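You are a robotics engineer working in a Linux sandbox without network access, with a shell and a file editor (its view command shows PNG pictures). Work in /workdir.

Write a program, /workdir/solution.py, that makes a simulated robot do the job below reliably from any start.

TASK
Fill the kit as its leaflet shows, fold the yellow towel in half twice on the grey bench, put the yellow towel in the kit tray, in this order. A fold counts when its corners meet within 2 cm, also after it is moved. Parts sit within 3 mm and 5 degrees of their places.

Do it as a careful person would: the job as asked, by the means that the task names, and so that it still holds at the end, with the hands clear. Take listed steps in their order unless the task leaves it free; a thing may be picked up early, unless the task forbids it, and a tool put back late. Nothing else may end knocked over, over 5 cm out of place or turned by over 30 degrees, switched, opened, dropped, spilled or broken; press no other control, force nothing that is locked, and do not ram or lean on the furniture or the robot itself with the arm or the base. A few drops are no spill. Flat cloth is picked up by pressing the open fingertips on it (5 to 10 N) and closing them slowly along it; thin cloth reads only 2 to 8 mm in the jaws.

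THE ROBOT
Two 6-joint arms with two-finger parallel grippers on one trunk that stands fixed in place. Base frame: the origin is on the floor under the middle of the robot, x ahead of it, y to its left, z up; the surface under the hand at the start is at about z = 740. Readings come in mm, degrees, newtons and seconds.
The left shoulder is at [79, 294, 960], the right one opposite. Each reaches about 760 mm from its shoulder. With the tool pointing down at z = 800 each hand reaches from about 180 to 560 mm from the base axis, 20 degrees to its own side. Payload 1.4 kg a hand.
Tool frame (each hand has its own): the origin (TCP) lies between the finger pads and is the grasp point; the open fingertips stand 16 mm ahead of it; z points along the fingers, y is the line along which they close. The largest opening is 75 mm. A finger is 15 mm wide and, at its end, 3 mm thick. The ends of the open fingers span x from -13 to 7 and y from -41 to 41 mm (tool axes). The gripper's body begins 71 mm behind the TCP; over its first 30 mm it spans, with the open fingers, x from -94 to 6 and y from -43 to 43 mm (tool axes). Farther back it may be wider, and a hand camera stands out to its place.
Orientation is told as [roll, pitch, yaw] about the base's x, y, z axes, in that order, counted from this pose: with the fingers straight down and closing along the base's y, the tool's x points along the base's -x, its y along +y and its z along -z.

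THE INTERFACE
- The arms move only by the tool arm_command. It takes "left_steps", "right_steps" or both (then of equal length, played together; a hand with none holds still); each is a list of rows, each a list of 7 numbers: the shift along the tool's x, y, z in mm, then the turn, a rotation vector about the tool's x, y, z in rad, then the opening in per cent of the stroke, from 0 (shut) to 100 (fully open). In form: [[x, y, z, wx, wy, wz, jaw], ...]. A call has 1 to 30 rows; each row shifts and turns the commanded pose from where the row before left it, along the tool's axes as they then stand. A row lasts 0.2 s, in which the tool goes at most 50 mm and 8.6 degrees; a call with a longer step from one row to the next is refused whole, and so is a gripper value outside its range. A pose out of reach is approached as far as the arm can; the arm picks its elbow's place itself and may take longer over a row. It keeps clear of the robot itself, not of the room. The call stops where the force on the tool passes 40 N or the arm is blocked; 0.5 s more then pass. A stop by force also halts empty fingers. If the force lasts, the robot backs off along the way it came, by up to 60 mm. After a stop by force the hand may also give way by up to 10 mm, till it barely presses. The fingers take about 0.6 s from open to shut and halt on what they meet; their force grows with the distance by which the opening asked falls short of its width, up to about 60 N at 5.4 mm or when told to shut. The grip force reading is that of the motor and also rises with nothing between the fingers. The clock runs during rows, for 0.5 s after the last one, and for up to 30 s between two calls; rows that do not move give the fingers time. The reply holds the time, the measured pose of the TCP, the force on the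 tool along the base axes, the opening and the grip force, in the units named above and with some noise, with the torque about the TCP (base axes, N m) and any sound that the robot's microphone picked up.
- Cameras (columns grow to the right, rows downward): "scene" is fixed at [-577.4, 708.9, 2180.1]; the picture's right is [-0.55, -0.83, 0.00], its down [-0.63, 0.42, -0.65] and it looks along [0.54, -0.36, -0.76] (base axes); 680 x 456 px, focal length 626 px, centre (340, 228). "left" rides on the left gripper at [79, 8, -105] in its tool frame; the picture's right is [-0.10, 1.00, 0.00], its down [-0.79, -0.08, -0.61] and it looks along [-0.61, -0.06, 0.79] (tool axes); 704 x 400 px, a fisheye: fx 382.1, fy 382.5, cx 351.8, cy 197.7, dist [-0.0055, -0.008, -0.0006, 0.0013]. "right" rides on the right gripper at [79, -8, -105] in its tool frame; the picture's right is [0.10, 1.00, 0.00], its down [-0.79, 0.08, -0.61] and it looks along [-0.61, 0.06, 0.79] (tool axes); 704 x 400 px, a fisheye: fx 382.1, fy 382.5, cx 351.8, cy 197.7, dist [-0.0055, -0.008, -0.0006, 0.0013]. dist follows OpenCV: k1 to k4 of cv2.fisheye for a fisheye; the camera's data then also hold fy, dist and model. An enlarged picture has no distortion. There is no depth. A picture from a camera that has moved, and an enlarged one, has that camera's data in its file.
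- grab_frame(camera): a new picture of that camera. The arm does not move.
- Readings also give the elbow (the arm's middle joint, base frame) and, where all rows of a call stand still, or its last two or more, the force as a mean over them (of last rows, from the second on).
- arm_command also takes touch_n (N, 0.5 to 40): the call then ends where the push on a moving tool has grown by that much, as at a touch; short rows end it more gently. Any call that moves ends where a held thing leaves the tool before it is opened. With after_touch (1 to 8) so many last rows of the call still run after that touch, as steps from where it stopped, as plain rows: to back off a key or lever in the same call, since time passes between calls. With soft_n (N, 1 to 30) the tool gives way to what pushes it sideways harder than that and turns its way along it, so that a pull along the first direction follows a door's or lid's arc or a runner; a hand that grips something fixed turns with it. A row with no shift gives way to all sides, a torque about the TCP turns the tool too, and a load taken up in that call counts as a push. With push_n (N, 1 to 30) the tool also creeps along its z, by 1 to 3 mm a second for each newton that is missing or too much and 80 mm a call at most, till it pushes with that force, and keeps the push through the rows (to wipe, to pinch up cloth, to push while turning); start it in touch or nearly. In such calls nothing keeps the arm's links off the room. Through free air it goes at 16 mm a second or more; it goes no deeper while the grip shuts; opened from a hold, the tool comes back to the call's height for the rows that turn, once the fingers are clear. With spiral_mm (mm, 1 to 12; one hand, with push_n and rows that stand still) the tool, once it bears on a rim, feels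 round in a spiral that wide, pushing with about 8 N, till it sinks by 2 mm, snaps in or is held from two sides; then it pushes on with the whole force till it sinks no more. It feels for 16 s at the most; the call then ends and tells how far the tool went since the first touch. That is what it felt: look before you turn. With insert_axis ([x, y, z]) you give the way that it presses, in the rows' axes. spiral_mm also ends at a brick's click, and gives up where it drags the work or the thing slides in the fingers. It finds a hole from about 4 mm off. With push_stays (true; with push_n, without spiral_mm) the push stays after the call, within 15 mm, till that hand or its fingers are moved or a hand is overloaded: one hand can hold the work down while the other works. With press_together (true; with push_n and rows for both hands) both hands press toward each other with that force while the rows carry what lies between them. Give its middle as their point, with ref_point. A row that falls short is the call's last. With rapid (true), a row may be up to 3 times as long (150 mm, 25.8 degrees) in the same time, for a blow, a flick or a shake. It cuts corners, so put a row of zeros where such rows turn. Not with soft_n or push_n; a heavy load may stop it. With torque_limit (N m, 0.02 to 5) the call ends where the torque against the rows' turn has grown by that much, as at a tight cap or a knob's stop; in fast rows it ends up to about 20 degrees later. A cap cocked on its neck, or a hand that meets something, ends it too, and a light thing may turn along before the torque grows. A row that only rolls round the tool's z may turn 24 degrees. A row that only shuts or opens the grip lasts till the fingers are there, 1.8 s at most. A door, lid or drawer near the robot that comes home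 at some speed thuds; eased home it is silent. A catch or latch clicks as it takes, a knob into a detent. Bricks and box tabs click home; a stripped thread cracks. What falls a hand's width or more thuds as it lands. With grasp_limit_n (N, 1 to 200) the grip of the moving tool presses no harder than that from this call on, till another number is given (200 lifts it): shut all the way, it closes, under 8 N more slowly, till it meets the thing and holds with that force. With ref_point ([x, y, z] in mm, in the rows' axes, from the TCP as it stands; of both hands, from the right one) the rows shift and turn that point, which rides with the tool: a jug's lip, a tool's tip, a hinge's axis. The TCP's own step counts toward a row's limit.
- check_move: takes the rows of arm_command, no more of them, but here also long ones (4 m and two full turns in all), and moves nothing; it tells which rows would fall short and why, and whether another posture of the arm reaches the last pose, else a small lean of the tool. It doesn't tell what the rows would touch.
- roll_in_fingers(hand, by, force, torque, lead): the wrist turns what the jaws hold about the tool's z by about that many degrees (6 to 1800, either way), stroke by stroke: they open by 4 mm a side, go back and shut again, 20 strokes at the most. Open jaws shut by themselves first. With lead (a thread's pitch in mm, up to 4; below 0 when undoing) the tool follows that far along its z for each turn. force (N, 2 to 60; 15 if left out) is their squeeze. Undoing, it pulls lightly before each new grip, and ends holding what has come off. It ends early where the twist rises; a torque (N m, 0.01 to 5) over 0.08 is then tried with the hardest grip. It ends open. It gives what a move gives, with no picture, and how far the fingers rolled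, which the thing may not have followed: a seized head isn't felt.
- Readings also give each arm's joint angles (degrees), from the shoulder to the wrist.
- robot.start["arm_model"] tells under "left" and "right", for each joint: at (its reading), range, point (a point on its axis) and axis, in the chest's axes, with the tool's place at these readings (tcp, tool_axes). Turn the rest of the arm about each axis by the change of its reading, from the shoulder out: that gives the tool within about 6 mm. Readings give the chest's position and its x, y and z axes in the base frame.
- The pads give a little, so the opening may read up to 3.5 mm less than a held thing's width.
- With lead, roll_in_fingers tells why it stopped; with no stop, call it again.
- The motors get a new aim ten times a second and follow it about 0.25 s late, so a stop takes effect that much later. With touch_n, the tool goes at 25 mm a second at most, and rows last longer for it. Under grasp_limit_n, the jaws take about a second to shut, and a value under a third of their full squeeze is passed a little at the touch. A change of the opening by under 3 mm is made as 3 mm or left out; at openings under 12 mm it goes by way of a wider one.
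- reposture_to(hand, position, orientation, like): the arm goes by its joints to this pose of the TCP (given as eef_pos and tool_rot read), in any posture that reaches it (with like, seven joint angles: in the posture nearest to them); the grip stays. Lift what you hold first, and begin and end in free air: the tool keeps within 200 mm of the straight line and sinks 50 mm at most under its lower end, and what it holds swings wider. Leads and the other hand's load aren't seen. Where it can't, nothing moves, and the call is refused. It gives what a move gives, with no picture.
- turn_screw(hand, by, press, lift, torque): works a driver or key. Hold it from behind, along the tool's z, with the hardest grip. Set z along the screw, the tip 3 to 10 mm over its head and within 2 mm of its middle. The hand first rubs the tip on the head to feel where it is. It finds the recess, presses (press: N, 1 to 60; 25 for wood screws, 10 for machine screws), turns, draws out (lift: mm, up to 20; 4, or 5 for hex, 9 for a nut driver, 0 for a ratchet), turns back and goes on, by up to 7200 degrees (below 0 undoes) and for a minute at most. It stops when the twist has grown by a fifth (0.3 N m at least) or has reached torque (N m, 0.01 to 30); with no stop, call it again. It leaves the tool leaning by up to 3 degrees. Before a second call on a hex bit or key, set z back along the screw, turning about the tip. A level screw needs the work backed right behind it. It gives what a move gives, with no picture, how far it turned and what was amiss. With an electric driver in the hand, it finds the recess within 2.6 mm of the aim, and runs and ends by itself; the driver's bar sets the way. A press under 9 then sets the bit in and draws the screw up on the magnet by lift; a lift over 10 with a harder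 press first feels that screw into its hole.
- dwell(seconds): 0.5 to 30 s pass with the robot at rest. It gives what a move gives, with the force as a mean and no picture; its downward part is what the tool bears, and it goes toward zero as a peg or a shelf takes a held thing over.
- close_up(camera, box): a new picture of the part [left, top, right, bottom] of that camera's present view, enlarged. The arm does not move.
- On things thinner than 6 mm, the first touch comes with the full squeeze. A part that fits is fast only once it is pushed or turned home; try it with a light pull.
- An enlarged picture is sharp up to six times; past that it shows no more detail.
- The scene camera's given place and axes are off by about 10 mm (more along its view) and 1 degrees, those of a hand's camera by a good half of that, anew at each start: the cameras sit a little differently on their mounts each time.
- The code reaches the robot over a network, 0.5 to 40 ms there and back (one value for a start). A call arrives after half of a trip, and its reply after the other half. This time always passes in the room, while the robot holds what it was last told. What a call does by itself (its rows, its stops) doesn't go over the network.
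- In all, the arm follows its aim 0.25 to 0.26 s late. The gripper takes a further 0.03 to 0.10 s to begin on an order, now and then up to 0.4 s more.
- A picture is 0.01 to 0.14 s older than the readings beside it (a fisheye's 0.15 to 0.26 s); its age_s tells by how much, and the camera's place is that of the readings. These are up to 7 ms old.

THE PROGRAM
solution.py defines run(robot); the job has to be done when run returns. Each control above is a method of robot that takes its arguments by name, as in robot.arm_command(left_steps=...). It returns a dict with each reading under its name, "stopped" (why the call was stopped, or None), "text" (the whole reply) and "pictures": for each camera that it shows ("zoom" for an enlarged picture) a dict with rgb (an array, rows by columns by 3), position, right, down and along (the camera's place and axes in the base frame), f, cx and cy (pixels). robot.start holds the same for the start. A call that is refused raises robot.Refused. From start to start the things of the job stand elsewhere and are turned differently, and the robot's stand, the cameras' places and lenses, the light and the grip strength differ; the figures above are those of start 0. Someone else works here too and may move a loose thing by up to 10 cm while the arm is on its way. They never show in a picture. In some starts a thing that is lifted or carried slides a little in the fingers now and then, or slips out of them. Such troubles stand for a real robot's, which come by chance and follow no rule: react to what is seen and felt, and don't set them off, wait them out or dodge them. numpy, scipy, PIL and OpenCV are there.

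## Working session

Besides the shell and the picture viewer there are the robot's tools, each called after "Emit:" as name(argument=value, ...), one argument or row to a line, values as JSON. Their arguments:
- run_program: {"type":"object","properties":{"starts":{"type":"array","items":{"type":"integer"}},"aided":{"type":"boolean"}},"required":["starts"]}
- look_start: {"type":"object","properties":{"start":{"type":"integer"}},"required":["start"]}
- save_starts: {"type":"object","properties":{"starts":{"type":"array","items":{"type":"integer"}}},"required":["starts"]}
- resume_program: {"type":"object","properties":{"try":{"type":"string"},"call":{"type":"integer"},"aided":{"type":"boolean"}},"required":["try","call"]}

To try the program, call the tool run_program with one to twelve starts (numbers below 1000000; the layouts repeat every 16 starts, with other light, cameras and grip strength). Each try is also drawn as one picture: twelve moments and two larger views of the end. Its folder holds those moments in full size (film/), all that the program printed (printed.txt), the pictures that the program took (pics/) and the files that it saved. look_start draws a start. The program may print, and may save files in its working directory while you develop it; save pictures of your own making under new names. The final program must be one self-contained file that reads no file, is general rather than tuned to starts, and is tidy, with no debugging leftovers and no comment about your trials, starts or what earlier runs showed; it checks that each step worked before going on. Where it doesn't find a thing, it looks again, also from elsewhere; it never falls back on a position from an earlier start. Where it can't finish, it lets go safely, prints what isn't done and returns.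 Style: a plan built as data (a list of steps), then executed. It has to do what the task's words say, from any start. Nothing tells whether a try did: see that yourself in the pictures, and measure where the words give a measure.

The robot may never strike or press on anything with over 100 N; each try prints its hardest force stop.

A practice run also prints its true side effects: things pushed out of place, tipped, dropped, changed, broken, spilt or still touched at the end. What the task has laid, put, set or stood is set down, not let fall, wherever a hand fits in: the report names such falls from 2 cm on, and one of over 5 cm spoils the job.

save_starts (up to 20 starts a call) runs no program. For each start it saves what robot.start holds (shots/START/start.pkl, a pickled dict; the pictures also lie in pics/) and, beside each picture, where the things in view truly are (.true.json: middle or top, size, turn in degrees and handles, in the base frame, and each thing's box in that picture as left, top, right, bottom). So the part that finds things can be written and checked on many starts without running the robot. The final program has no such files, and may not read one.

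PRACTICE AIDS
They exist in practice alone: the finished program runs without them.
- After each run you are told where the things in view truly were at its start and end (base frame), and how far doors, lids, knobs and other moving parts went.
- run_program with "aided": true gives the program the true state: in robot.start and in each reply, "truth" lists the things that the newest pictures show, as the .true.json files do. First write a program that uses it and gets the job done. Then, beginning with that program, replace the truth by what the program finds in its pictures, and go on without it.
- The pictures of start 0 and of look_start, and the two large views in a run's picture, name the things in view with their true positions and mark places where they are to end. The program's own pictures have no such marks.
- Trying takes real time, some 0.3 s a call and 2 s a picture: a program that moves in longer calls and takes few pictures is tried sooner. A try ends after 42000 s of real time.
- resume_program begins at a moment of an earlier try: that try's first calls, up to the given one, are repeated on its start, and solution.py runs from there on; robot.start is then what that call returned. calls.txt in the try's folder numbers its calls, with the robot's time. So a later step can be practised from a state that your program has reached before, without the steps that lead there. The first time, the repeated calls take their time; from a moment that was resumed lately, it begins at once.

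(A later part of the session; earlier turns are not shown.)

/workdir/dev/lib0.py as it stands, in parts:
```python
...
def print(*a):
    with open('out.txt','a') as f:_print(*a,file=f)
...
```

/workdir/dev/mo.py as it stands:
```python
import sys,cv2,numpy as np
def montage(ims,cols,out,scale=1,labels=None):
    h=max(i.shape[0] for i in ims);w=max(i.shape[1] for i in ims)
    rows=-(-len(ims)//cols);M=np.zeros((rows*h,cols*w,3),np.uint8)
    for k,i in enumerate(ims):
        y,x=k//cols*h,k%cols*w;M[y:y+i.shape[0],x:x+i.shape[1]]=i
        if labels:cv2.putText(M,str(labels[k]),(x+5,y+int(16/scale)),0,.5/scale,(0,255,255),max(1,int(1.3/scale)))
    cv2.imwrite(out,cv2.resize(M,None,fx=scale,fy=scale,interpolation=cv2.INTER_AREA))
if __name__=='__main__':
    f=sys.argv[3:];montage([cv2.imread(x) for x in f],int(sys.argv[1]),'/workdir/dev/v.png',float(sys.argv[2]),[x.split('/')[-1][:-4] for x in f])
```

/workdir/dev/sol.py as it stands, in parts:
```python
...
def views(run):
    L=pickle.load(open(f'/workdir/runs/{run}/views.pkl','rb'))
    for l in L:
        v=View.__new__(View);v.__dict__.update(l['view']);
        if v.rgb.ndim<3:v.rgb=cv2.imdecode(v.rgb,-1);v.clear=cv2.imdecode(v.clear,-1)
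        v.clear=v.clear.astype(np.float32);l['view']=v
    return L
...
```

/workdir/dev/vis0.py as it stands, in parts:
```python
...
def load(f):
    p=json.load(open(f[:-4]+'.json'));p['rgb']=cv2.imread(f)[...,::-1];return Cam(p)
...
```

```bash
cd /workdir; cat src/i_fold.py src/j_plan.py
```

```text
# ---------------------------------------------------------------- folding the towel

def folding_place(work, aside=0.0):
    """The middle of the stretch of bench that both hands reach best.

    With `aside` = 1, it lies as far left as suits the left hand at its far side and the right at its near side.
    """
    x, y = (work.left.shoulder + work.right.shoulder)[:2] / 2
    middle = max(BENCH[0, 0] + 40, x + 205) + TOWEL_SIDE / 2
    return np.array([middle, max(y + aside * 0.42 * (middle - x), 50)])


def slide_tray(work, goal):
    """Take the tray by its side wall and slide it to this pose."""
    arm, wall = work.right, np.array([-15, TRAY_WALL / 2 - TRAY_HALF[1], 11])
    work.park(work.left)
    for _ in range(4):
        refind_tray(work, arm)
        distance, angle = gap(work.tray, goal)
        if distance < 12 and angle < 5:
            return
        leans = np.arange(-20, 45, 4)
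        grips = tip_pose(wall, hand_axes(0, leans))
        room = np.min([hand_room(work, arm, tray @ grips, 30) for tray in (work.tray, goal)], 0)
        grip = grips[np.argmax(np.minimum(room, 1) - 0.01 * abs(leans))]
        arm.jaw = 30
        work.swing(arm, shifted(work.tray @ grip, 35 * UP))
        work.move({arm: [work.tray @ grip]}, step=10)
        work.set_jaws({arm: 0}, grasp_limit_n=40)
        if arm.width > TRAY_WALL / 3:
            work.move({arm: [goal @ grip]}, step=12, rest=1)
            work.settle({arm: goal @ grip}, 4)
            work.bear_down([arm], 0)
            work.tray = levelled(arm.tool @ inverse(grip))
        work.set_jaws({arm: 30})
        work.move({arm: [shifted(arm.tool, 50 * UP)]}, step=15)
    raise Failure("the tray would not slide")


def make_room(work):
    """Slide the tray to the right, out of the way of the towel."""
    y = np.clip(folding_place(work)[1] - 400, BENCH[0, 1] + TRAY_HALF[1] + 25, 0)
    slide_tray(work, pose([0, y, 0]))


def trail_out(work):
    """Lift the towel by the corner that stands out most, or failing that anywhere, and trail it out across the bench."""
    shape = work.towel
    middle = shape.points.mean(0)
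    corners = sorted(shape.corners(), key=lambda corner: corner.doubt - length(corner.tip - middle) / 20 + work.random.uniform())
    spots = [corner.hem(side) for corner in corners for side in (1, -1)]
    spots += [(0.7 * point + 0.3 * middle, 90) for point in shape.points[::30]]
    tools = next(filter(None, (plan_pinch(work, [place], [axis], [(axis - 90, axis + 90)], 10) for place, axis in spots)), None)
    if tools is None:
        raise Failure("the towel cannot be reached")
    log('trail', [(a.hand, t[:2, 3]) for a, t in tools.items()])
    hover(work, tools, 50)
    pinch(work, tools)
    hanger = Hanger(work, tools, 90)
    hanger.go([at_height(hanger.frame, 180)])
    hanger.lay(pose(raised(folding_place(work) + [-20, -110]), yawed(90)), 1.3 * TOWEL_SIDE)


def hang_out(work, tools):
    """Lift the towel by two spots of its rim, stretch it and lay it down toward the robot."""
    middle = folding_place(work, 0.4)
    hover(work, tools, 50)
    pinch(work, tools)
    hanger = Hanger(work, tools, 0)
    hanger.go([at_height(hanger.frame, 120), pose(raised(middle + [40, 0], TOWEL_SIDE + 30))])
    if hanger.loaded:
        hanger.tighten()
    end = pose(raised(middle + [15 + 35 * (work.towel.share < 0.5) - TOWEL_SIDE / 2, 0]))
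    hanger.lay(end, TOWEL_SIDE - 25, work.leaflet_room(end[:3, 3]) / np.cos(np.radians(LEAFLET_LEAN)) - 15)


def edge_grips(work):
    """Pinches at the two corners of the outline that most likely span one of the towel's edges, or None."""
    shape, pairs = work.towel, []
    if shape.share < 0.36 and length(np.ptp(shape.points, axis=0)) < 400:
        return None
    for first, second in itertools.permutations(shape.corners(), 2):
        span, along = length(second.tip - first.tip), unit(second.tip - first.tip)
        bulge = -((shape.points - first.tip) @ left_of(along)).min()
        doubt = (min(first.doubt, 3) + min(second.doubt, 3) + abs(span - TOWEL_SIDE + 8) / 22 + bulge / 30
                 - (2 if shape.share > 0.93 else 0.3) * along[1] + work.random.uniform(0, 0.4))
        if span > 0.7 * TOWEL_SIDE and doubt < 8:
            pairs.append((doubt, *zip(first.hem(1), second.hem(-1))))
    for doubt, places, axes in sorted(pairs, key=lambda pair: pair[0]):
        tools = plan_pinch(work, places, axes, np.add.outer(axes, [-90, 90]), 20)
        log('pair', doubt, np.ravel(places), np.round(axes), tools is not None)
        if tools:
            return tools
    return None


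def lies_flat(work):
    """Whether the towel lies open, after any turned-up corners have been smoothed out."""
    for smoothed in (False, True):
        _, size, stray = work.towel.rectangle()
        turned_up = [corner for corner in work.towel.quadrangle() if corner.bluntness > (19 if smoothed else 13)]
        if size.min() < 0.93 * TOWEL_SIDE or stray > (16 if smoothed else 30):
            return False
        if smoothed or not turned_up and stray < 16:
            return not turned_up
        for corner in turned_up:
            pat(work, corner, sweep=True)
        see_towel(work)


def spread_towel(work):
    """Lift the towel and lay it out again till it lies flat; where that brings no gain, start afresh from a corner."""
    wanted = 0
    for _ in range(8):
        see_towel(work)
        if lies_flat(work):
            work.towel_size = work.towel.rectangle()[1][::-1]
            return
        tools = edge_grips(work) if work.towel.share > wanted else None
        wanted = max(min(work.towel.share + 0.1, 0.75), wanted + 0.09) if tools else 0
        if tools:
            hang_out(work, tools)
        else:
            trail_out(work)
        mark(work)
    raise Failure("the towel does not lie flat yet")


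def fold(work, end, *bite):
    """Hang the towel up by its near edge, trail its free end onto the y axis of `end`, and lay the held end on it."""
    size = work.towel.rectangle()[1]
    hanger, flaps = take_near_edge(work, *bite)
    depth, half = np.mean(list(flaps.values())), size[1] / 2
    hang = size[0] - depth
    hanger.go([blend(hanger.frame, end @ pose([-70, 0, hang + 28]), share) for share in (0.33, 0.67, 1)], rest=5)
    stations = (-62, hang + 11), (60, hang - 27), (100, hang - 52), (160, hang - 132), (depth + 64, 98)
    hanger.go([end @ pose([x, 0, z]) for x, z in stations], 20, 2)
    say(work, 'over')
    top = apply(hanger.frame, list(itertools.product((-22, 40), np.linspace(-half - 18, half + 18, 9), (-30, 28))))
    end = lying_end(work, end, size[1], top)
    hanger.put_down(end, flaps)
    log('rel', apply(inverse(end), C()).round().astype(int).tolist() if len(C()) else '')
    work.expect_towel(end, [-30, -half - 30], [200, half + 30])


def fold_once(work):
    """Fold the towel's near edge onto its far edge."""
    end = pose(raised(folding_place(work) + [10, 0]), yawed(SLANT - 90)) @ pose([-TOWEL_SIDE / 4, 0, 0])
    fold(work, end, 1, 46, (90, 90), 0)


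def fold_again(work):
    """Fold the doubled towel's near end onto its far end."""
    end = pose([work.right.shoulder[0] + 435, folding_place(work)[1] + 20, 0], yawed(180 + SLANT))
    fold(work, end, 2, 52, (-90, 90), 180)


def check_fold(work, parts):
    """See that the towel's outline is what is left of it when its sides are cut into so many parts."""
    see_towel(work, 2.0 * max(parts))
    _, size, stray = work.towel.rectangle()
    excess = size - work.towel_size / parts
    if excess.min() < -14 or excess.max() > 14 or stray > 12:
        raise Failure("the towel's corners do not meet")


def stow_towel(work):
    """Take the folded towel by its crease, turn it toward the tray and draw it over the wall into the bay."""
    size, hanger = work.towel.rectangle()[1], take_crease(work)
    middle = pose([size[0] / 2 - 24, 0, 0])
    end = work.tray @ pose(BAY_MIDDLE, yawed(90)) @ inverse(middle)
    turning = at_height(hanger.frame, 36) @ middle, end @ pose([260, 0, 32]) @ middle @ pose([0, 0, 0], yawed(8))
    hanger.go([blend(*turning, share) @ inverse(middle) for share in np.linspace(0, 1, 6)], 10)
    say(work, 'turned')
    hanger.go([end @ pose([x, 0, z]) for x, z in ((215, 90), (140, 90), (65, 60), (0, 26))], 12, 1)
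    work_jaws(work, hanger.hands, [14, 20, 20], -UP)
    hanger.go([end @ pose([-42, 0, 42]), end @ pose([-70, 0, 80])], 8)
    say(work, 'out')
    work.expect_towel(work.tray, [-70, -130], [170, 130])


def pat_towel(work):
    """Press the four stacked corners flat."""
    see_towel(work, TRAY_FLOOR + 5, convex=True)
    pat(work, work.towel.quadrangle()[3])


def check_tray(work):
    """See that the towel lies inside the tray's bay, still folded."""
    see_towel(work, TRAY_FLOOR + 5, convex=True)
    _, size, stray = work.towel.rectangle()
    if abs(apply(inverse(work.tray), raised(work.towel.points)) - BAY_MIDDLE).max() > TRAY_HALF[1]:
        raise Failure("the towel is not inside the bay")
    if abs(size - work.towel_size / 2).max() > 18 or stray > 18:
        raise Failure("the towel has come unfolded")


def fetch_tray(work):
    """Slide the tray back to where it was found."""
    if gap(work.tray, np.eye(4))[0] > 12:
        slide_tray(work, np.eye(4))


# ---------------------------------------------------------------- the plan

def let_go(work):
    """Lower whatever the hands hold, release it and rise clear."""
    for arm in work.arms:
        arm.forget_command()
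    laden = [arm for arm in work.arms if arm.jaw < 5 and has_cloth(arm)]
    if laden:
        lowered = {arm: [at_height(arm.tool, min(arm.tool[2, 3], GRIP_HEIGHT - PAD_AHEAD))] for arm in laden}
        work.move(lowered, step=10, touch_n=12)
        work.set_jaws({arm: arm.width + JAW_SPARE for arm in laden})
    low = [arm for arm in work.arms if arm.tool[2, 3] < 80]
    if low:
        work.move({arm: [drawn_back(arm.tool), at_height(work.outward(arm, drawn_back(arm.tool), 60 * (len(low) - 1)), 110)]
                   for arm in low}, step=12)


def clear_hands(work):
    for arm in work.arms:
        work.park(arm)


@dataclass(frozen=True)
class Step:
    """One step of the plan. When it fails, the work is taken up again `back` steps before it."""

    task: str
    action: Callable
    arguments: tuple = ()
    back: int = 0
    tries: int = 2


JOB = [
    Step("find the kit tray", find_tray),
    Step("calibrate the left arm", calibrate_arm, ("left",)),
    Step("calibrate the right arm", calibrate_arm, ("right",)),
    Step("find the leaflet", find_leaflet),
    Step("read the leaflet", read_leaflet, back=1),
    Step("find the kit's parts", find_parts),
    Step("put the ink jars in their pockets", fill_pockets, ("jar",), back=1, tries=3),
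    Step("put the stamps in their pockets", fill_pockets, ("stamp",), back=2, tries=3),
    Step("check the kit", check_kit, back=3, tries=3),
    Step("slide the tray aside", make_room),
    Step("spread the towel", spread_towel, tries=8),
    Step("fold the towel once", fold_once, back=1, tries=5),
    Step("check the first fold", check_fold, ((1, 2),), back=2, tries=6),
    Step("fold the towel again", fold_again, back=1, tries=5),
    Step("check the second fold", check_fold, ((2, 2),), back=4, tries=6),
    Step("put the towel in the tray", stow_towel, back=1, tries=6),
    Step("pat the towel's corners flat", pat_towel),
    Step("check the towel in the tray", check_tray, back=7, tries=4),
]
TIDYING = [
    Step("slide the tray back", fetch_tray),
    Step("take the hands clear", clear_hands),
]


def execute(work, plan):
    """Work through the plan; returns the steps that are left undone."""
    position, failures = 0, Counter()
    while position < len(plan):
        step = plan[position]
        try:
            step.action(work, *step.arguments)
            position += 1
        except (Failure, work.robot.Refused) as trouble:
            print(f"Trouble in the step '{step.task}': {trouble}.")
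            let_go(work)
            failures[step] += 1
            if failures[step] == step.tries:
                break
            position -= step.back
    return plan[position:]


def run(robot):
    work = Workplace(robot)
    undone = execute(work, JOB) + execute(work, TIDYING)
    print("Not done: " + "; ".join(step.task for step in undone) if undone else "The job is done.")
```

```bash
cd /workdir; ls runs | sed -n '50,140p' | tr '\n' ' '; echo; ls runs/066*; which gcc cc g++ clang tcc rustc go; python -c "import numba" ; ls dev; cat dev/dbg.py 2>/dev/null | head -120; cat go.sh mk.sh lg.sh
```

```text
039_start14 040_start14 041_start14 042_start14 043_start14 044_start12 045_start7 046_start7 047_start7 048_start7 049_start12 049_start14 050_start12 051_start12 052_start12 053_start12 054_start12 055_start12 056_start12 057_start12 058_start12 059_start12 060_start12 061_start12 062_start12 063_start12 064_start12 065_start12 066_start12 067_start12 068_start12 069_start12 070_start7 071_start7 072_start7 073_start7 074_start7 075_start7 076_start7 077_start7 078_start7 079_start7 080_start7 081_start7 082_start7 083_start7 084_start7 085_start7 086_start7 087_start7 088_start7 089_start7 090_start7 091_start12 091_start13 091_start14 092_start0 092_start1 092_start12 092_start13 092_start14 092_start7 
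calls.txt
film.png
out.txt
printed.txt
solution.py
views.pkl
cal
cal.pkl
chk.pkl
cp
dbg.py
det.pkl
e1.py
e2.py
e3.py
e4.py
e5.py
e6.py
e7.py
e8.py
e9.py
ed.py
f1.py
f2.py
fe.py
fe2.py
fe3.py
fe4.py
h1.py
h2.py
k1.py
k2.py
k3.py
lib0.py
m1.py
m10.py
m11.py
m2.py
m3.py
m4.py
m5.py
m6.py
m7.py
m8.py
m9.py
m_left_0.png
m_left_12.png
m_left_4.png
m_left_8.png
m_right_0.png
m_right_12.png
m_right_4.png
m_right_8.png
m_scene_0.png
m_scene_12.png
m_scene_4.png
m_scene_8.png
mask_0_left.png
mask_0_right.png
mask_14_left.png
mask_14_right.png
mask_5_left.png
mask_5_right.png
mask_9_left.png
mask_9_right.png
mo.py
mont.py
p1.py
pair.pkl
par.txt
pf.py
pf2.py
pf3.py
pf4.py
pv.py
r1.py
sol.py
state12.pkl
t1.py
t10.py
t11.py
t12.py
t13.py
t14.py
t15.py
t16.py
t17.py
t2.py
t3.py
t4.py
t5.py
t6.py
t7.py
t8.py
t9.py
v.png
v1.png
vf.py
vis0.py
vn.py
vs.py
vsc.py
vw.py
vz.py

import pickle, time
np.set_printoptions(precision=1,suppress=True,linewidth=200)
_T0=time.time()
def log(*a):
    import re
    t=' '.join(map(str,a));t=re.sub(r'np\.\w+|array|, dtype=\w+|[()]','',t);t=re.sub(r'(\.\d\d)\d+',r'\1',t);t=re.sub(r' +',' ',t).replace('[ ','[').replace(' ]',']')
    with open('out.txt','a') as f:print(f'{getattr(Rig,"n",0)}:',t,file=f)
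_call=Rig.call;Rig.n=0;SETTLE=[];Rig.truth={};VIEWS=[]
def _dcall(self,control,**k):
    r=_call(self,control,**k);Rig.n+=1;self.last=r
    for t in r.get('truth') or []:
        if 'centre' in t:Rig.truth[t['name']]=t
    if r.get('stopped') and 'touch' not in str(r['stopped']):log('STOP',r['stopped'])
    if 'out of reach' in r.get('text',''):log('REACH',[l[:11]+l[56:190] for l in r['text'].split('\n') if 'out of reach' in l],*([[np.degrees(a.angles_for(a.aim)).round() for a in self.arms],arms_apart(*[(a,a.aim[None]) for a in self.arms])] if 'other arm' in r['text'] else []))
    return r
Rig.call=_dcall
_look=Rig.look
def _dlook(self,arm,at=None):
    v=_look(self,arm,at);d=dict(v.__dict__);d['clear']=(v.clear>0);VIEWS.append(dict(view=d,n=Rig.n,hand=arm.hand,tool=arm.tool,width=arm.width,truth=dict(Rig.truth),T0=getattr(Rig,'T0',None),tag=getattr(self,'tag','')));return v
Rig.look=_dlook
def save_state(w,f='state.pkl'):
    pickle.dump(dict(arms=[(a.rough_stand,a.errors) for a in w.arms],truth=Rig.truth,extra={k:v for k,v in w.__dict__.items() if k in('tray','leaflet','bench')}),open(f,'wb'))
def save_views():
    for v in VIEWS:
        d=v['view'];d['rgb']=cv2.imencode('.jpg',d['rgb'],[cv2.IMWRITE_JPEG_QUALITY,97,cv2.IMWRITE_JPEG_SAMPLING_FACTOR,cv2.IMWRITE_JPEG_SAMPLING_FACTOR_444])[1];d['clear']=cv2.imencode('.png',np.uint8(d['clear']))[1]
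    pickle.dump(VIEWS,open('views.pkl','wb'))
def load_state(w,S):
    for a,(r,e) in zip(w.arms,S['arms']):a.rough_stand=r;a.set_errors(e);a.calibrated=True
    w.__dict__.update(S['extra']);Rig.truth.update(S['truth'])
def TT():
    t=Rig.truth['kit tray'];return inverse(pose([*t['centre'][:2],740],yawed(t['yaw']+90)))
import traceback
def guarded(f):
    def run(robot):
        try:f(robot)
        except Failure as e:log('FAILURE',e)
        except Exception:open('out.txt','a').write(traceback.format_exc()[-900:])
        finally:save_views();log('real time',round(time.time()-_T0))
    return run

import os,hashlib
def startup(robot):
    w=Workplace(robot);key=hashlib.md5(robot.start['pictures']['scene']['rgb'][::40,::40].tobytes()[:0]+repr((robot.start['pictures']['scene']['position'],robot.start['left_eef_pos'])).encode()).hexdigest()[:8];f=f'/workdir/dev/cal/{key}.pkl'
    if os.path.exists(f):
        load_state(w,pickle.load(open(f,'rb')));w.set_jaws({a:0 for a in w.arms});w.park(w.left)
    else:
        find_tray(w)
        for h in HANDS:calibrate_arm(w,h)
        save_state(w,f)
    return w
def C():return apply(Rig.T0,Rig.truth['yellow towel']['own_corners']).round().astype(int) if 'yellow towel' in Rig.truth else np.zeros(0)
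def CC():
    c=C()
    if not len(c):return ''
    if np.ptp(c[:,:2],axis=0).max()<60:
        c=c[np.argsort(c[:,2],kind='stable')];return f'{c[0].tolist()} {(c[1:]-c[0]).tolist()} SPREAD {length(c[:,None]-c).max():.0f}'.replace(', ',',')
    return str(c.tolist()).replace(', ',',')
SNAP={}
def snap(w,a,r=50):
    w.tag='end';w.look(a,apply(a.tool,np.array(list(itertools.product((-r*.8,r*.8),(-r,r),(16,))))+[15,0,0]))
def say(w,t,extra=None):
    log(t,*[(a.width,round(apply(a.tool,[0,0,16])[2])) for a in w.arms],CC() if extra is None else [e.round() for e in extra.values()])
    if extra is None and Rig.k in SNAP:snap(w,getattr(w,SNAP[Rig.k]))
def show(w):
    s=w.towel;f,size,stray=s.rectangle()
    log('shape',round(s.share,2),f[:2,3].round(),round(heading(f[:3,0])),size.round(),round(stray),[round(c.bluntness) for c in s.quadrangle()] if stray<30 else '',CC())
def mark(w):checkpoint(w,Rig.k,'mark')
def _key(r):return '/workdir/dev/cp/%.1f_%.0f_%.0f.pkl'%(r['clock'],*[np.round(sum(r[h+'_eef_pos'])/5) for h in HANDS])
def checkpoint(w,k,name):
    r=w.call('dwell',seconds=.5);rb=w.robot;w.robot=None
    import io,sys
    S=dict(w=_plain(w),n=Rig.n,k=k,truth=Rig.truth,T0=getattr(Rig,'T0',None),pos=r['left_eef_pos']+r['right_eef_pos']);pickle.dump(S,open(_key(r),'wb'));pickle.dump(S,open(f'cp{Rig.n}.pkl','wb'));w.robot=rb;log('CP next',k,name,'t',r['clock'],round(time.time()-_T0))
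def _plain(w):
    d=dict(w.__dict__);d.pop('last',0);d.pop('left');d.pop('right');d['arms']=[{**a.__dict__,'lens':{**a.lens.__dict__,'rgb':None,'clear':np.uint8(a.lens.clear)}} for a in w.arms]
    d['orders']=[o.__dict__ for o in w.orders];d['parts']={w.orders.index(o):p.__dict__ for o,p in w.parts.items()};d['filled']=[w.orders.index(o) for o in w.filled];d['towel']=w.towel and w.towel.__dict__;return d
def _mk(c,d):o=c.__new__(c);o.__dict__.update(d);return o
def _work(d):
    w=_mk(Workplace,d);w.left,w.right=w.arms=[_mk(Arm,{**a,'lens':_mk(View,a['lens'])}) for a in d['arms']];w.orders=[_mk(Part,o) for o in d['orders']]
    w.parts={w.orders[i]:_mk(Part,p) for i,p in d['parts'].items()};w.filled={w.orders[i] for i in d['filled']};w.towel=d['towel'] and _mk(Shape,d['towel']);return w
def restore(robot):
    import glob
    r=robot.start
    if r['clock']==0:
        Rig.truth.update({t['name']:t for t in r.get('truth') or [] if 'centre' in t})
        w=startup(robot)
        if Rig.truth:Rig.T0=TT()
        return w,0
    L=[pickle.load(open(f,'rb')) for f in glob.glob('/workdir/dev/cp/*.pkl') if abs(float(f.split('/')[-1].split('_')[0])-r['clock'])<.35]
    S=min(L,key=lambda S:length(np.subtract(S['pos'],r['left_eef_pos']+r['right_eef_pos'])));w=_work(S['w']);w.robot=robot;Rig.n=S['n'];Rig.truth.update(S['truth']);Rig.T0=S['T0'];return w,S['k']
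def steps(robot,first=None,last=99,fails=99,snaps={}):
    SNAP.update(snaps)
    w,k=restore(robot);k=max(k,3) if first is None else first;L=JOB+TIDYING;F=Counter()
    w.__dict__.setdefault('towel_area',raised(grid([-170,170],[150,550],30)).reshape(-1,3));w.__dict__.setdefault('towel_size',np.array([320,335]))
    while k<min(len(L),last):
        s=L[k];Rig.k=k
        try:s.action(w,*s.arguments);k+=1
        except (Failure,robot.Refused) as e:
            log('FAIL',s.task,e);let_go(w);F[s]+=1;k-=s.back
            if F[s]==s.tries or sum(F.values())>=fails:last=0
        checkpoint(w,k,s.action.__name__)
    return w
#!/bin/bash
cd /workdir; printf '@guarded\ndef run(robot):steps(robot,%s)\n' "$1" > dev/m4.py; ./mk.sh dev/m4.py
#!/bin/bash
cd /workdir; cat src/[a-y]_*.py dev/dbg.py "$@" > solution.py; python3 -m py_compile solution.py; cat src/[a-y]_*.py > dev/sol.py; cat >> dev/sol.py <<'F'

import pickle
np.set_printoptions(precision=1,suppress=True,linewidth=200)
VIEWS=[{}]
def log(*a):print(*a)
def views(run):
    L=pickle.load(open(f'/workdir/runs/{run}/views.pkl','rb'))
    for l in L:
        v=View.__new__(View);v.__dict__.update(l['view']);
        if v.rgb.ndim<3:v.rgb=cv2.imdecode(v.rgb,-1);v.clear=cv2.imdecode(v.clear,-1)
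        v.clear=v.clear.astype(np.float32);l['view']=v
    return L
def TT(truth):
    t=truth['kit tray'];return inverse(pose([*t['centre'][:2],740],yawed(t['yaw']+90)))
def _mk(c,d):o=c.__new__(c);o.__dict__.update(d);return o
def _work(d):
    w=_mk(Workplace,d);w.left,w.right=w.arms=[_mk(Arm,{**a,'lens':_mk(View,a['lens'])}) for a in d['arms']];w.orders=[_mk(Part,o) for o in d['orders']]
    w.parts={w.orders[i]:_mk(Part,p) for i,p in d['parts'].items()};w.filled={w.orders[i] for i in d['filled']};w.towel=d['towel'] and _mk(Shape,d['towel']);return w
def cp(run,n):return _work(pickle.load(open(f'/workdir/runs/{run}/cp{n}.pkl','rb'))['w'])
def say(*a):pass
F
#!/bin/bash
cd /workdir; for r in $(ls runs | tail -${1:-1}); do [ ${1:-1} -gt 1 ] && echo "== $r"; grep -v -E " hold |seated|plan seats| take |refind|'jar'| down 1 |CP next [1-9] ${2:+|$2}" runs/$r/out.txt | sed 's/\.\([] ,]\)/\1/g; s/ ,/,/g' | cut -c1-${3:-190}; donewhich: no gcc in (/usr/local/sbin:/usr/local/bin:/usr/sbin:/usr/bin:/sbin:/bin)
which: no cc in (/usr/local/sbin:/usr/local/bin:/usr/sbin:/usr/bin:/sbin:/bin)
which: no g++ in (/usr/local/sbin:/usr/local/bin:/usr/sbin:/usr/bin:/sbin:/bin)
which: no clang in (/usr/local/sbin:/usr/local/bin:/usr/sbin:/usr/bin:/sbin:/bin)
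which: no tcc in (/usr/local/sbin:/usr/local/bin:/usr/sbin:/usr/bin:/sbin:/bin)
which: no rustc in (/usr/local/sbin:/usr/local/bin:/usr/sbin:/usr/bin:/sbin:/bin)
which: no go in (/usr/local/sbin:/usr/local/bin:/usr/sbin:/usr/bin:/sbin:/bin)
Traceback (most recent call last):
  File "<string>", line 1, in <module>
    import numba
ModuleNotFoundError: No module named 'numba'
```

```bash
cd /workdir; sed -n '/def fold_once/,/def check_tray/p' src_ridge/i_fold.py; sed -n '/def fold(/,/def fold_once/p' src_ridge/i_fold.py | head -60; cat src/c_cell.py
```

```text
def fold_once(work):
    """Lift the towel by its middle line, so that its halves hang together, and lay it down doubled."""
    tools, half = middle_grips(work), work.towel_size[1] / 2
    log('fold', [(a.hand, t[:2, 3], round(heading(-t[:3, 0])), round(np.degrees(np.arccos(-t[2, 2])))) for a, t in tools.items()])
    pinch(work, tools, 56)
    hanger = Hanger(work, tools, 180)
    hanger.widen(6)
    end = pose(raised(folding_place(work, 0.5) + [-10, 0]), yawed(SLANT + 90)) @ pose([20 - half / 2, 0, 0])
    first, last = (at_height(frame, half + 15) for frame in (hanger.frame, end @ pose([half, 0, 0])))
    hanger.go([blend(first, last, share) for share in np.linspace(0, 1, 5)], 18)
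    hanger.lay(end, half - 16)


def fold_again(work):
    """Lift the doubled towel by one end, trail its other end onto the bench, and lay the first on it."""
    size, depth = work.towel.rectangle()[1], 46
    hanger, hang = take_near_end(work, depth), size[0] - depth
    end = pose([work.right.shoulder[0] + 435, folding_place(work)[1], 0], yawed(180))
    hanger.go([hanger.frame @ pose([-60, 0, 150]), end @ pose([-70, 0, hang + 28])], rest=5)
    say(work, 'hung')
    stations = (-62, hang + 11), (60, hang - 27), (100, hang - 52), (160, hang - 132), (110, 98)
    hanger.go([end @ pose([x, 0, z]) for x, z in stations], 20, 2)
    say(work, stations[-1])
    top = apply(hanger.frame, list(itertools.product((-22, 40), np.linspace(-100, 100, 7), (-30, 28))))
    end = lying_end(work, end, size[1], top)
    hanger.put_down(end @ pose([4, -3, 0]), depth)
    work.expect_towel(end, [-30, -110], [200, 110])


def check_fold(work, parts):
    """See that the towel's outline is what is left of it when its sides are cut into so many parts."""
    see_towel(work, 2.0 * max(parts))
    _, size, stray = work.towel.rectangle()
    excess = size - work.towel_size / parts
    if excess.min() < -14 or excess.max() > 14 or stray > 12:
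        raise Failure("the towel's corners do not meet")


def stow_towel(work):
    """Take the folded towel by its creased side and draw it over the tray's wall into the bay."""
    frame, size, _ = work.towel.rectangle()
    hanger = scoop(work, frame @ twist([0, -size[1] / 2, 0, 0, 0, 90]))
    end = work.tray @ pose(BAY_MIDDLE + [0, 38 - size[1] / 2, 0], yawed(90))
    stations = (205, 70, 0), (120, 82, 10), (68, 90, 15), (30, 75, 20), (0, 16, 38)
    hanger.go([hanger.frame @ pose([-30, 0, 45])] + [end @ twist([x, 0, z, 0, tilt, 0]) for x, z, tilt in stations], 15, 1)
    say(work, 'in')
    work_jaws(work, hanger.hands, [14, 24, 34, 42, 42], end[:3, 0])
    hanger.go([end @ twist([-22, 0, 80, 0, 40, 0])], 10)
    work.expect_towel(work.tray, [-70, -120], [170, 180])


def check_tray(work):


# ---------------------------------------------------------------- the workplace

BENCH = np.array([[-200.0, -440.0], [420.0, 800.0]])
LEAFLET_LEAN, LEAFLET_HEIGHT = 30.0, 275.0


class Workplace(Rig):
    """The robot together with what it knows of the bench."""

    def __init__(self, robot):
        super().__init__(robot)
        self.tray = np.eye(4)
        self.leaflet = None
        self.orders = []
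        self.parts = {}
        self.filled = set()
        self.towel = None
        self.towel_size = None
        self.towel_area = raised(grid([-170, 170], [150, 550], 30)).reshape(-1, 3)
        self.random = np.random.default_rng(0)

    @property
    def taken(self):
        return [order.place for order in self.filled]

    def expect_towel(self, frame, low, high):
        self.towel_area = apply(frame, raised(grid(low, high, 30))).reshape(-1, 3)

    def leaflet_room(self, points):
        """Distance of points from the leaflet; till it is found, from all the space behind the tray."""
        if self.leaflet is None:
            return TRAY_HALF[0] + 0.25 * points[..., 2] - points[..., 0]
        foot, half_width = self.leaflet
        x, y, z = np.moveaxis(apply(inverse(foot), points), -1, 0)
        lean = np.radians(LEAFLET_LEAN)
        return outside(z * np.sin(lean) - x * np.cos(lean), abs(y) - half_width, z - LEAFLET_HEIGHT)

    def tray_room(self, points):
        x, y, z = np.moveaxis(apply(inverse(self.tray), points), -1, 0)
        beyond = outside(abs(x) - TRAY_HALF[0], abs(y) - TRAY_HALF[1])
        walls = np.minimum(abs(beyond + TRAY_WALL / 2), abs(x - FOAM_END - TRAY_WALL / 2)) - TRAY_WALL / 2
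        return np.min([outside(beyond, z - TRAY_FLOOR), outside(beyond, x - FOAM_END, z - FOAM_TOP),
                       outside(np.maximum(beyond, walls), z - TRAY_RIM)], 0)

    def drawn_in(self, arm, bearing, z=200.0):
        return pose(raised(arm.shoulder[:2] + 300 * toward(bearing), z), hand_axes(bearing))

    def route(self, arm, goal, floor):
        """A way to the pose through free air above `floor`, with the hand drawn in if need be."""
        first, last = (at_height(tool, max(tool[2, 3], floor)) for tool in (arm.tool, goal))
        bearings = [arm.bearing(tool[:3, 3]) for tool in (first, last)]
        near, far = (self.drawn_in(arm, bearing, floor + 20) for bearing in bearings)
        high = [self.drawn_in(arm, bearing) for bearing in bearings]
        routes, other = [], self.other(arm)
        for detour in ([], [near], [far], high[:1], high[1:], high):
            path = arm.joint_path([first, *detour, last])
            path[:, 2, 3] = np.maximum(path[:, 2, 3], floor)
            room = np.min([self.leaflet_room(apply_each(path, arm.outline(arm.width))).min(1) - 45,
                           arm.body_room(path) - 5, arms_apart((arm, path), (other, other.tool[None]))[:, 0] - 25], 0)
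            routes.append((np.maximum(-room, 0).max() + 4 * len(routes), [first, *path, goal]))
        return min(routes, key=lambda route: route[0])[1]

    def swing(self, arm, goal, floor=110.0):
        """Go to a pose through free air; returns whether the hand got there."""
        for extra in (0, 0, 50):
            self.move({arm: self.route(arm, goal, floor + extra)}, rest=2)
            if gap(arm.tool, goal)[0] < 14:
                return True
            log('RESYNC', gap(arm.tool, goal))
            arm.forget_command()
        return False

    def reach(self, arm, goal, floor=110.0):
        if not self.swing(arm, goal, floor):
            raise Failure(f"the {arm.hand} hand did not get where it was sent")

    def outward(self, arm, tool, distance):
        """The pose shifted to the arm's own side."""
        return shifted(tool, distance * unit(arm.shoulder - self.other(arm).shoulder))

    def parking(self, arm):
        return self.drawn_in(arm, heading(arm.stand[:3, 0]) + (65 if arm is self.left else -65), 220)

    def is_parked(self, arm):
        return gap(arm.tool, self.parking(arm))[0] < 40

    def park(self, arm):
        """Fold the arm away to its own side."""
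        if not self.is_parked(arm):
            self.reach(arm, self.parking(arm))

    def lookouts(self, arm, count=30000):
        """A random choice of tool poses in free air from which the camera can look round."""
        bearing = np.radians(self.random.uniform(-110, 110, count))
        reach, z = self.random.uniform(170, 620, count), self.random.uniform(110, 400, count)
        places = np.c_[arm.pivot[:2] + reach[:, None] * toward(np.degrees(bearing)), BENCH_HEIGHT + z]
        wrists = self.random.uniform([-65, -45, -110], [20, 45, 110], (count, 3))
        axes = turn(bearing[:, None] * UP) @ Rotation.from_euler("YXZ", wrists, degrees=True).as_matrix()
        tools = arm.stand @ pose(places, axes @ FINGERS_DOWN)
        tools = tools[arm.slack(tools) > 5]
        points = apply_each(tools, arm.outline(arm.width))
        free = (points[..., 2] > 90) & (self.leaflet_room(points) > 45)
        return tools[free.all(1) & (arm.body_room(tools) > 35)]

    @staticmethod
    def in_sight(arm, tools, points, border=12):
        """For each tool pose, which of the points its camera would have in plain view."""
        lens = arm.lens
        lens.frame, lens.clear = arm.mount, np.ones_like(lens.clear)
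        for hull in gripper_hulls(arm.width):
            lens.hide(hull, border + 8)
        pixels = lens.pixels(apply_each(inverse(tools @ arm.mount), points))
        inside = ((pixels > border) & (pixels < lens.size - border)).all(-1)
        columns, rows = np.moveaxis(np.clip(pixels, 0, lens.size - 1).astype(int), -1, 0)
        return inside & (lens.clear[rows, columns] > 0)

    def face(self, arm, points, border=20, within=400, normal=UP, steepness=0.7):
        """Take the camera to where it sees most of the points well; returns which it sees."""
        tools = self.lookouts(arm)
        sight = (tools @ arm.mount)[:, None, :3, 3] - points
        squareness = unit(sight) @ normal
        seen = self.in_sight(arm, tools, points, border) & (length(sight) < within) & (squareness > steepness)
        effort = length(arm.angles_for(tools) - arm.angles_for(arm.tool))
        best = np.argmax((seen * (1 + squareness)).mean(1) - 0.02 * effort)
        if seen[best].any():
            self.swing(arm, tools[best])
        return seen[best]

    def survey(self, arm, points, most, **wishes):
        """Pictures that between them show the points."""
        for _ in range(most):
            seen = self.face(arm, points, **wishes)
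            if seen.any():
                yield self.look(arm)
            if seen.all() or not seen.any():
                return
            points = points[~seen]


def find_tray(work):
    """Look round for the tray, and found the bench frame on it."""
    work.set_jaws({arm: 0 for arm in work.arms})
    work.park(work.left)
    arm = work.right
    for reach, bearing in itertools.product((260, 350), (30, -10, 55, -45)):
        place = raised(arm.shoulder[:2] + reach * toward(bearing), 230)
        work.move({arm: arm.joint_path([arm.tool, pose(place, hand_axes(bearing - 25))])}, rest=2)
        view = work.look(arm)
        tray = search_tray(view)
        if tray is not None:
            arm.calibrate([(view.read_frame, inverse(tray) @ view.frame)])
            work.left.rough_stand = arm.rough_stand
            work.left.set_errors(work.left.errors)
            return
    raise Failure("the kit tray is nowhere to be seen")


def foam_marks(work):
    return apply(work.tray, raised(grid([-160, -108], [-52, 108], 27), FOAM_TOP)).reshape(-1, 3)


def calibrate_arm(work, hand, wanted=10):
    """Learn the arm's errors by looking at the tray from many postures."""
    arm, other = work.arms if hand == "left" else work.arms[::-1]
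    work.park(other)
    marks = foam_marks(work)
    sightings, visited = [], [arm.angles_for(arm.tool)]
    for _ in range(3 * wanted):
        tools = work.lookouts(arm)
        sight = (tools @ arm.mount)[:, :3, 3] - marks.mean(0)
        tools = tools[(length(sight) < 400) & (unit(sight)[:, 2] > 0.7)]
        tools = tools[np.argsort(-work.in_sight(arm, tools, marks, 20).mean(1), kind="stable")[:60]]
        angles = arm.angles_for(tools)
        novelty = length((angles[:, None] - visited) * [2, 1, 1, 1, 1.5, 0.7]).min(1)
        visited.append(angles[np.argmax(novelty)])
        work.swing(arm, tools[np.argmax(novelty)])
        view = work.look(arm)
        tray = track_tray(view, work.tray, (14, 9, 6, 4, 3, 2, 2)) if sightings else None
        tray = search_tray(view) if tray is None else tray
        if tray is None:
            log('cal lost')
            continue
        sightings.append((view.read_frame, work.tray @ inverse(tray) @ view.frame))
        misfit = arm.calibrate(sightings)
        if misfit.max() > 4:
            log('cal pop', hand, len(sightings), misfit.round(1))
            sightings.pop(int(np.argmax(misfit)))
            arm.calibrate(sightings)
        if len(sightings) == wanted:
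            log('cal', hand, misfit.round(1))
            arm.calibrated = True
            return
    raise Failure(f"the {hand} arm could not be calibrated on the tray")


def refind_tray(work, arm):
    """Look where the tray stands now."""
    for shift in ([0, 0, 0], [0, -90, 0], [0, 90, 0], [90, 0, 0]):
        work.face(arm, foam_marks(work) + shift, border=50, within=450)
        view = work.look(arm)
        tray = track_tray(view, work.tray, (12, 8, 5, 3, 2, 2), work.taken)
        tray = search_tray(view, work.taken) if tray is None else tray
        if tray is not None:
            log('refind', tray[:3, 3], heading(tray[:3, 0]))
            work.tray = levelled(tray)
            return
    raise Failure("the kit tray was lost from sight")
```

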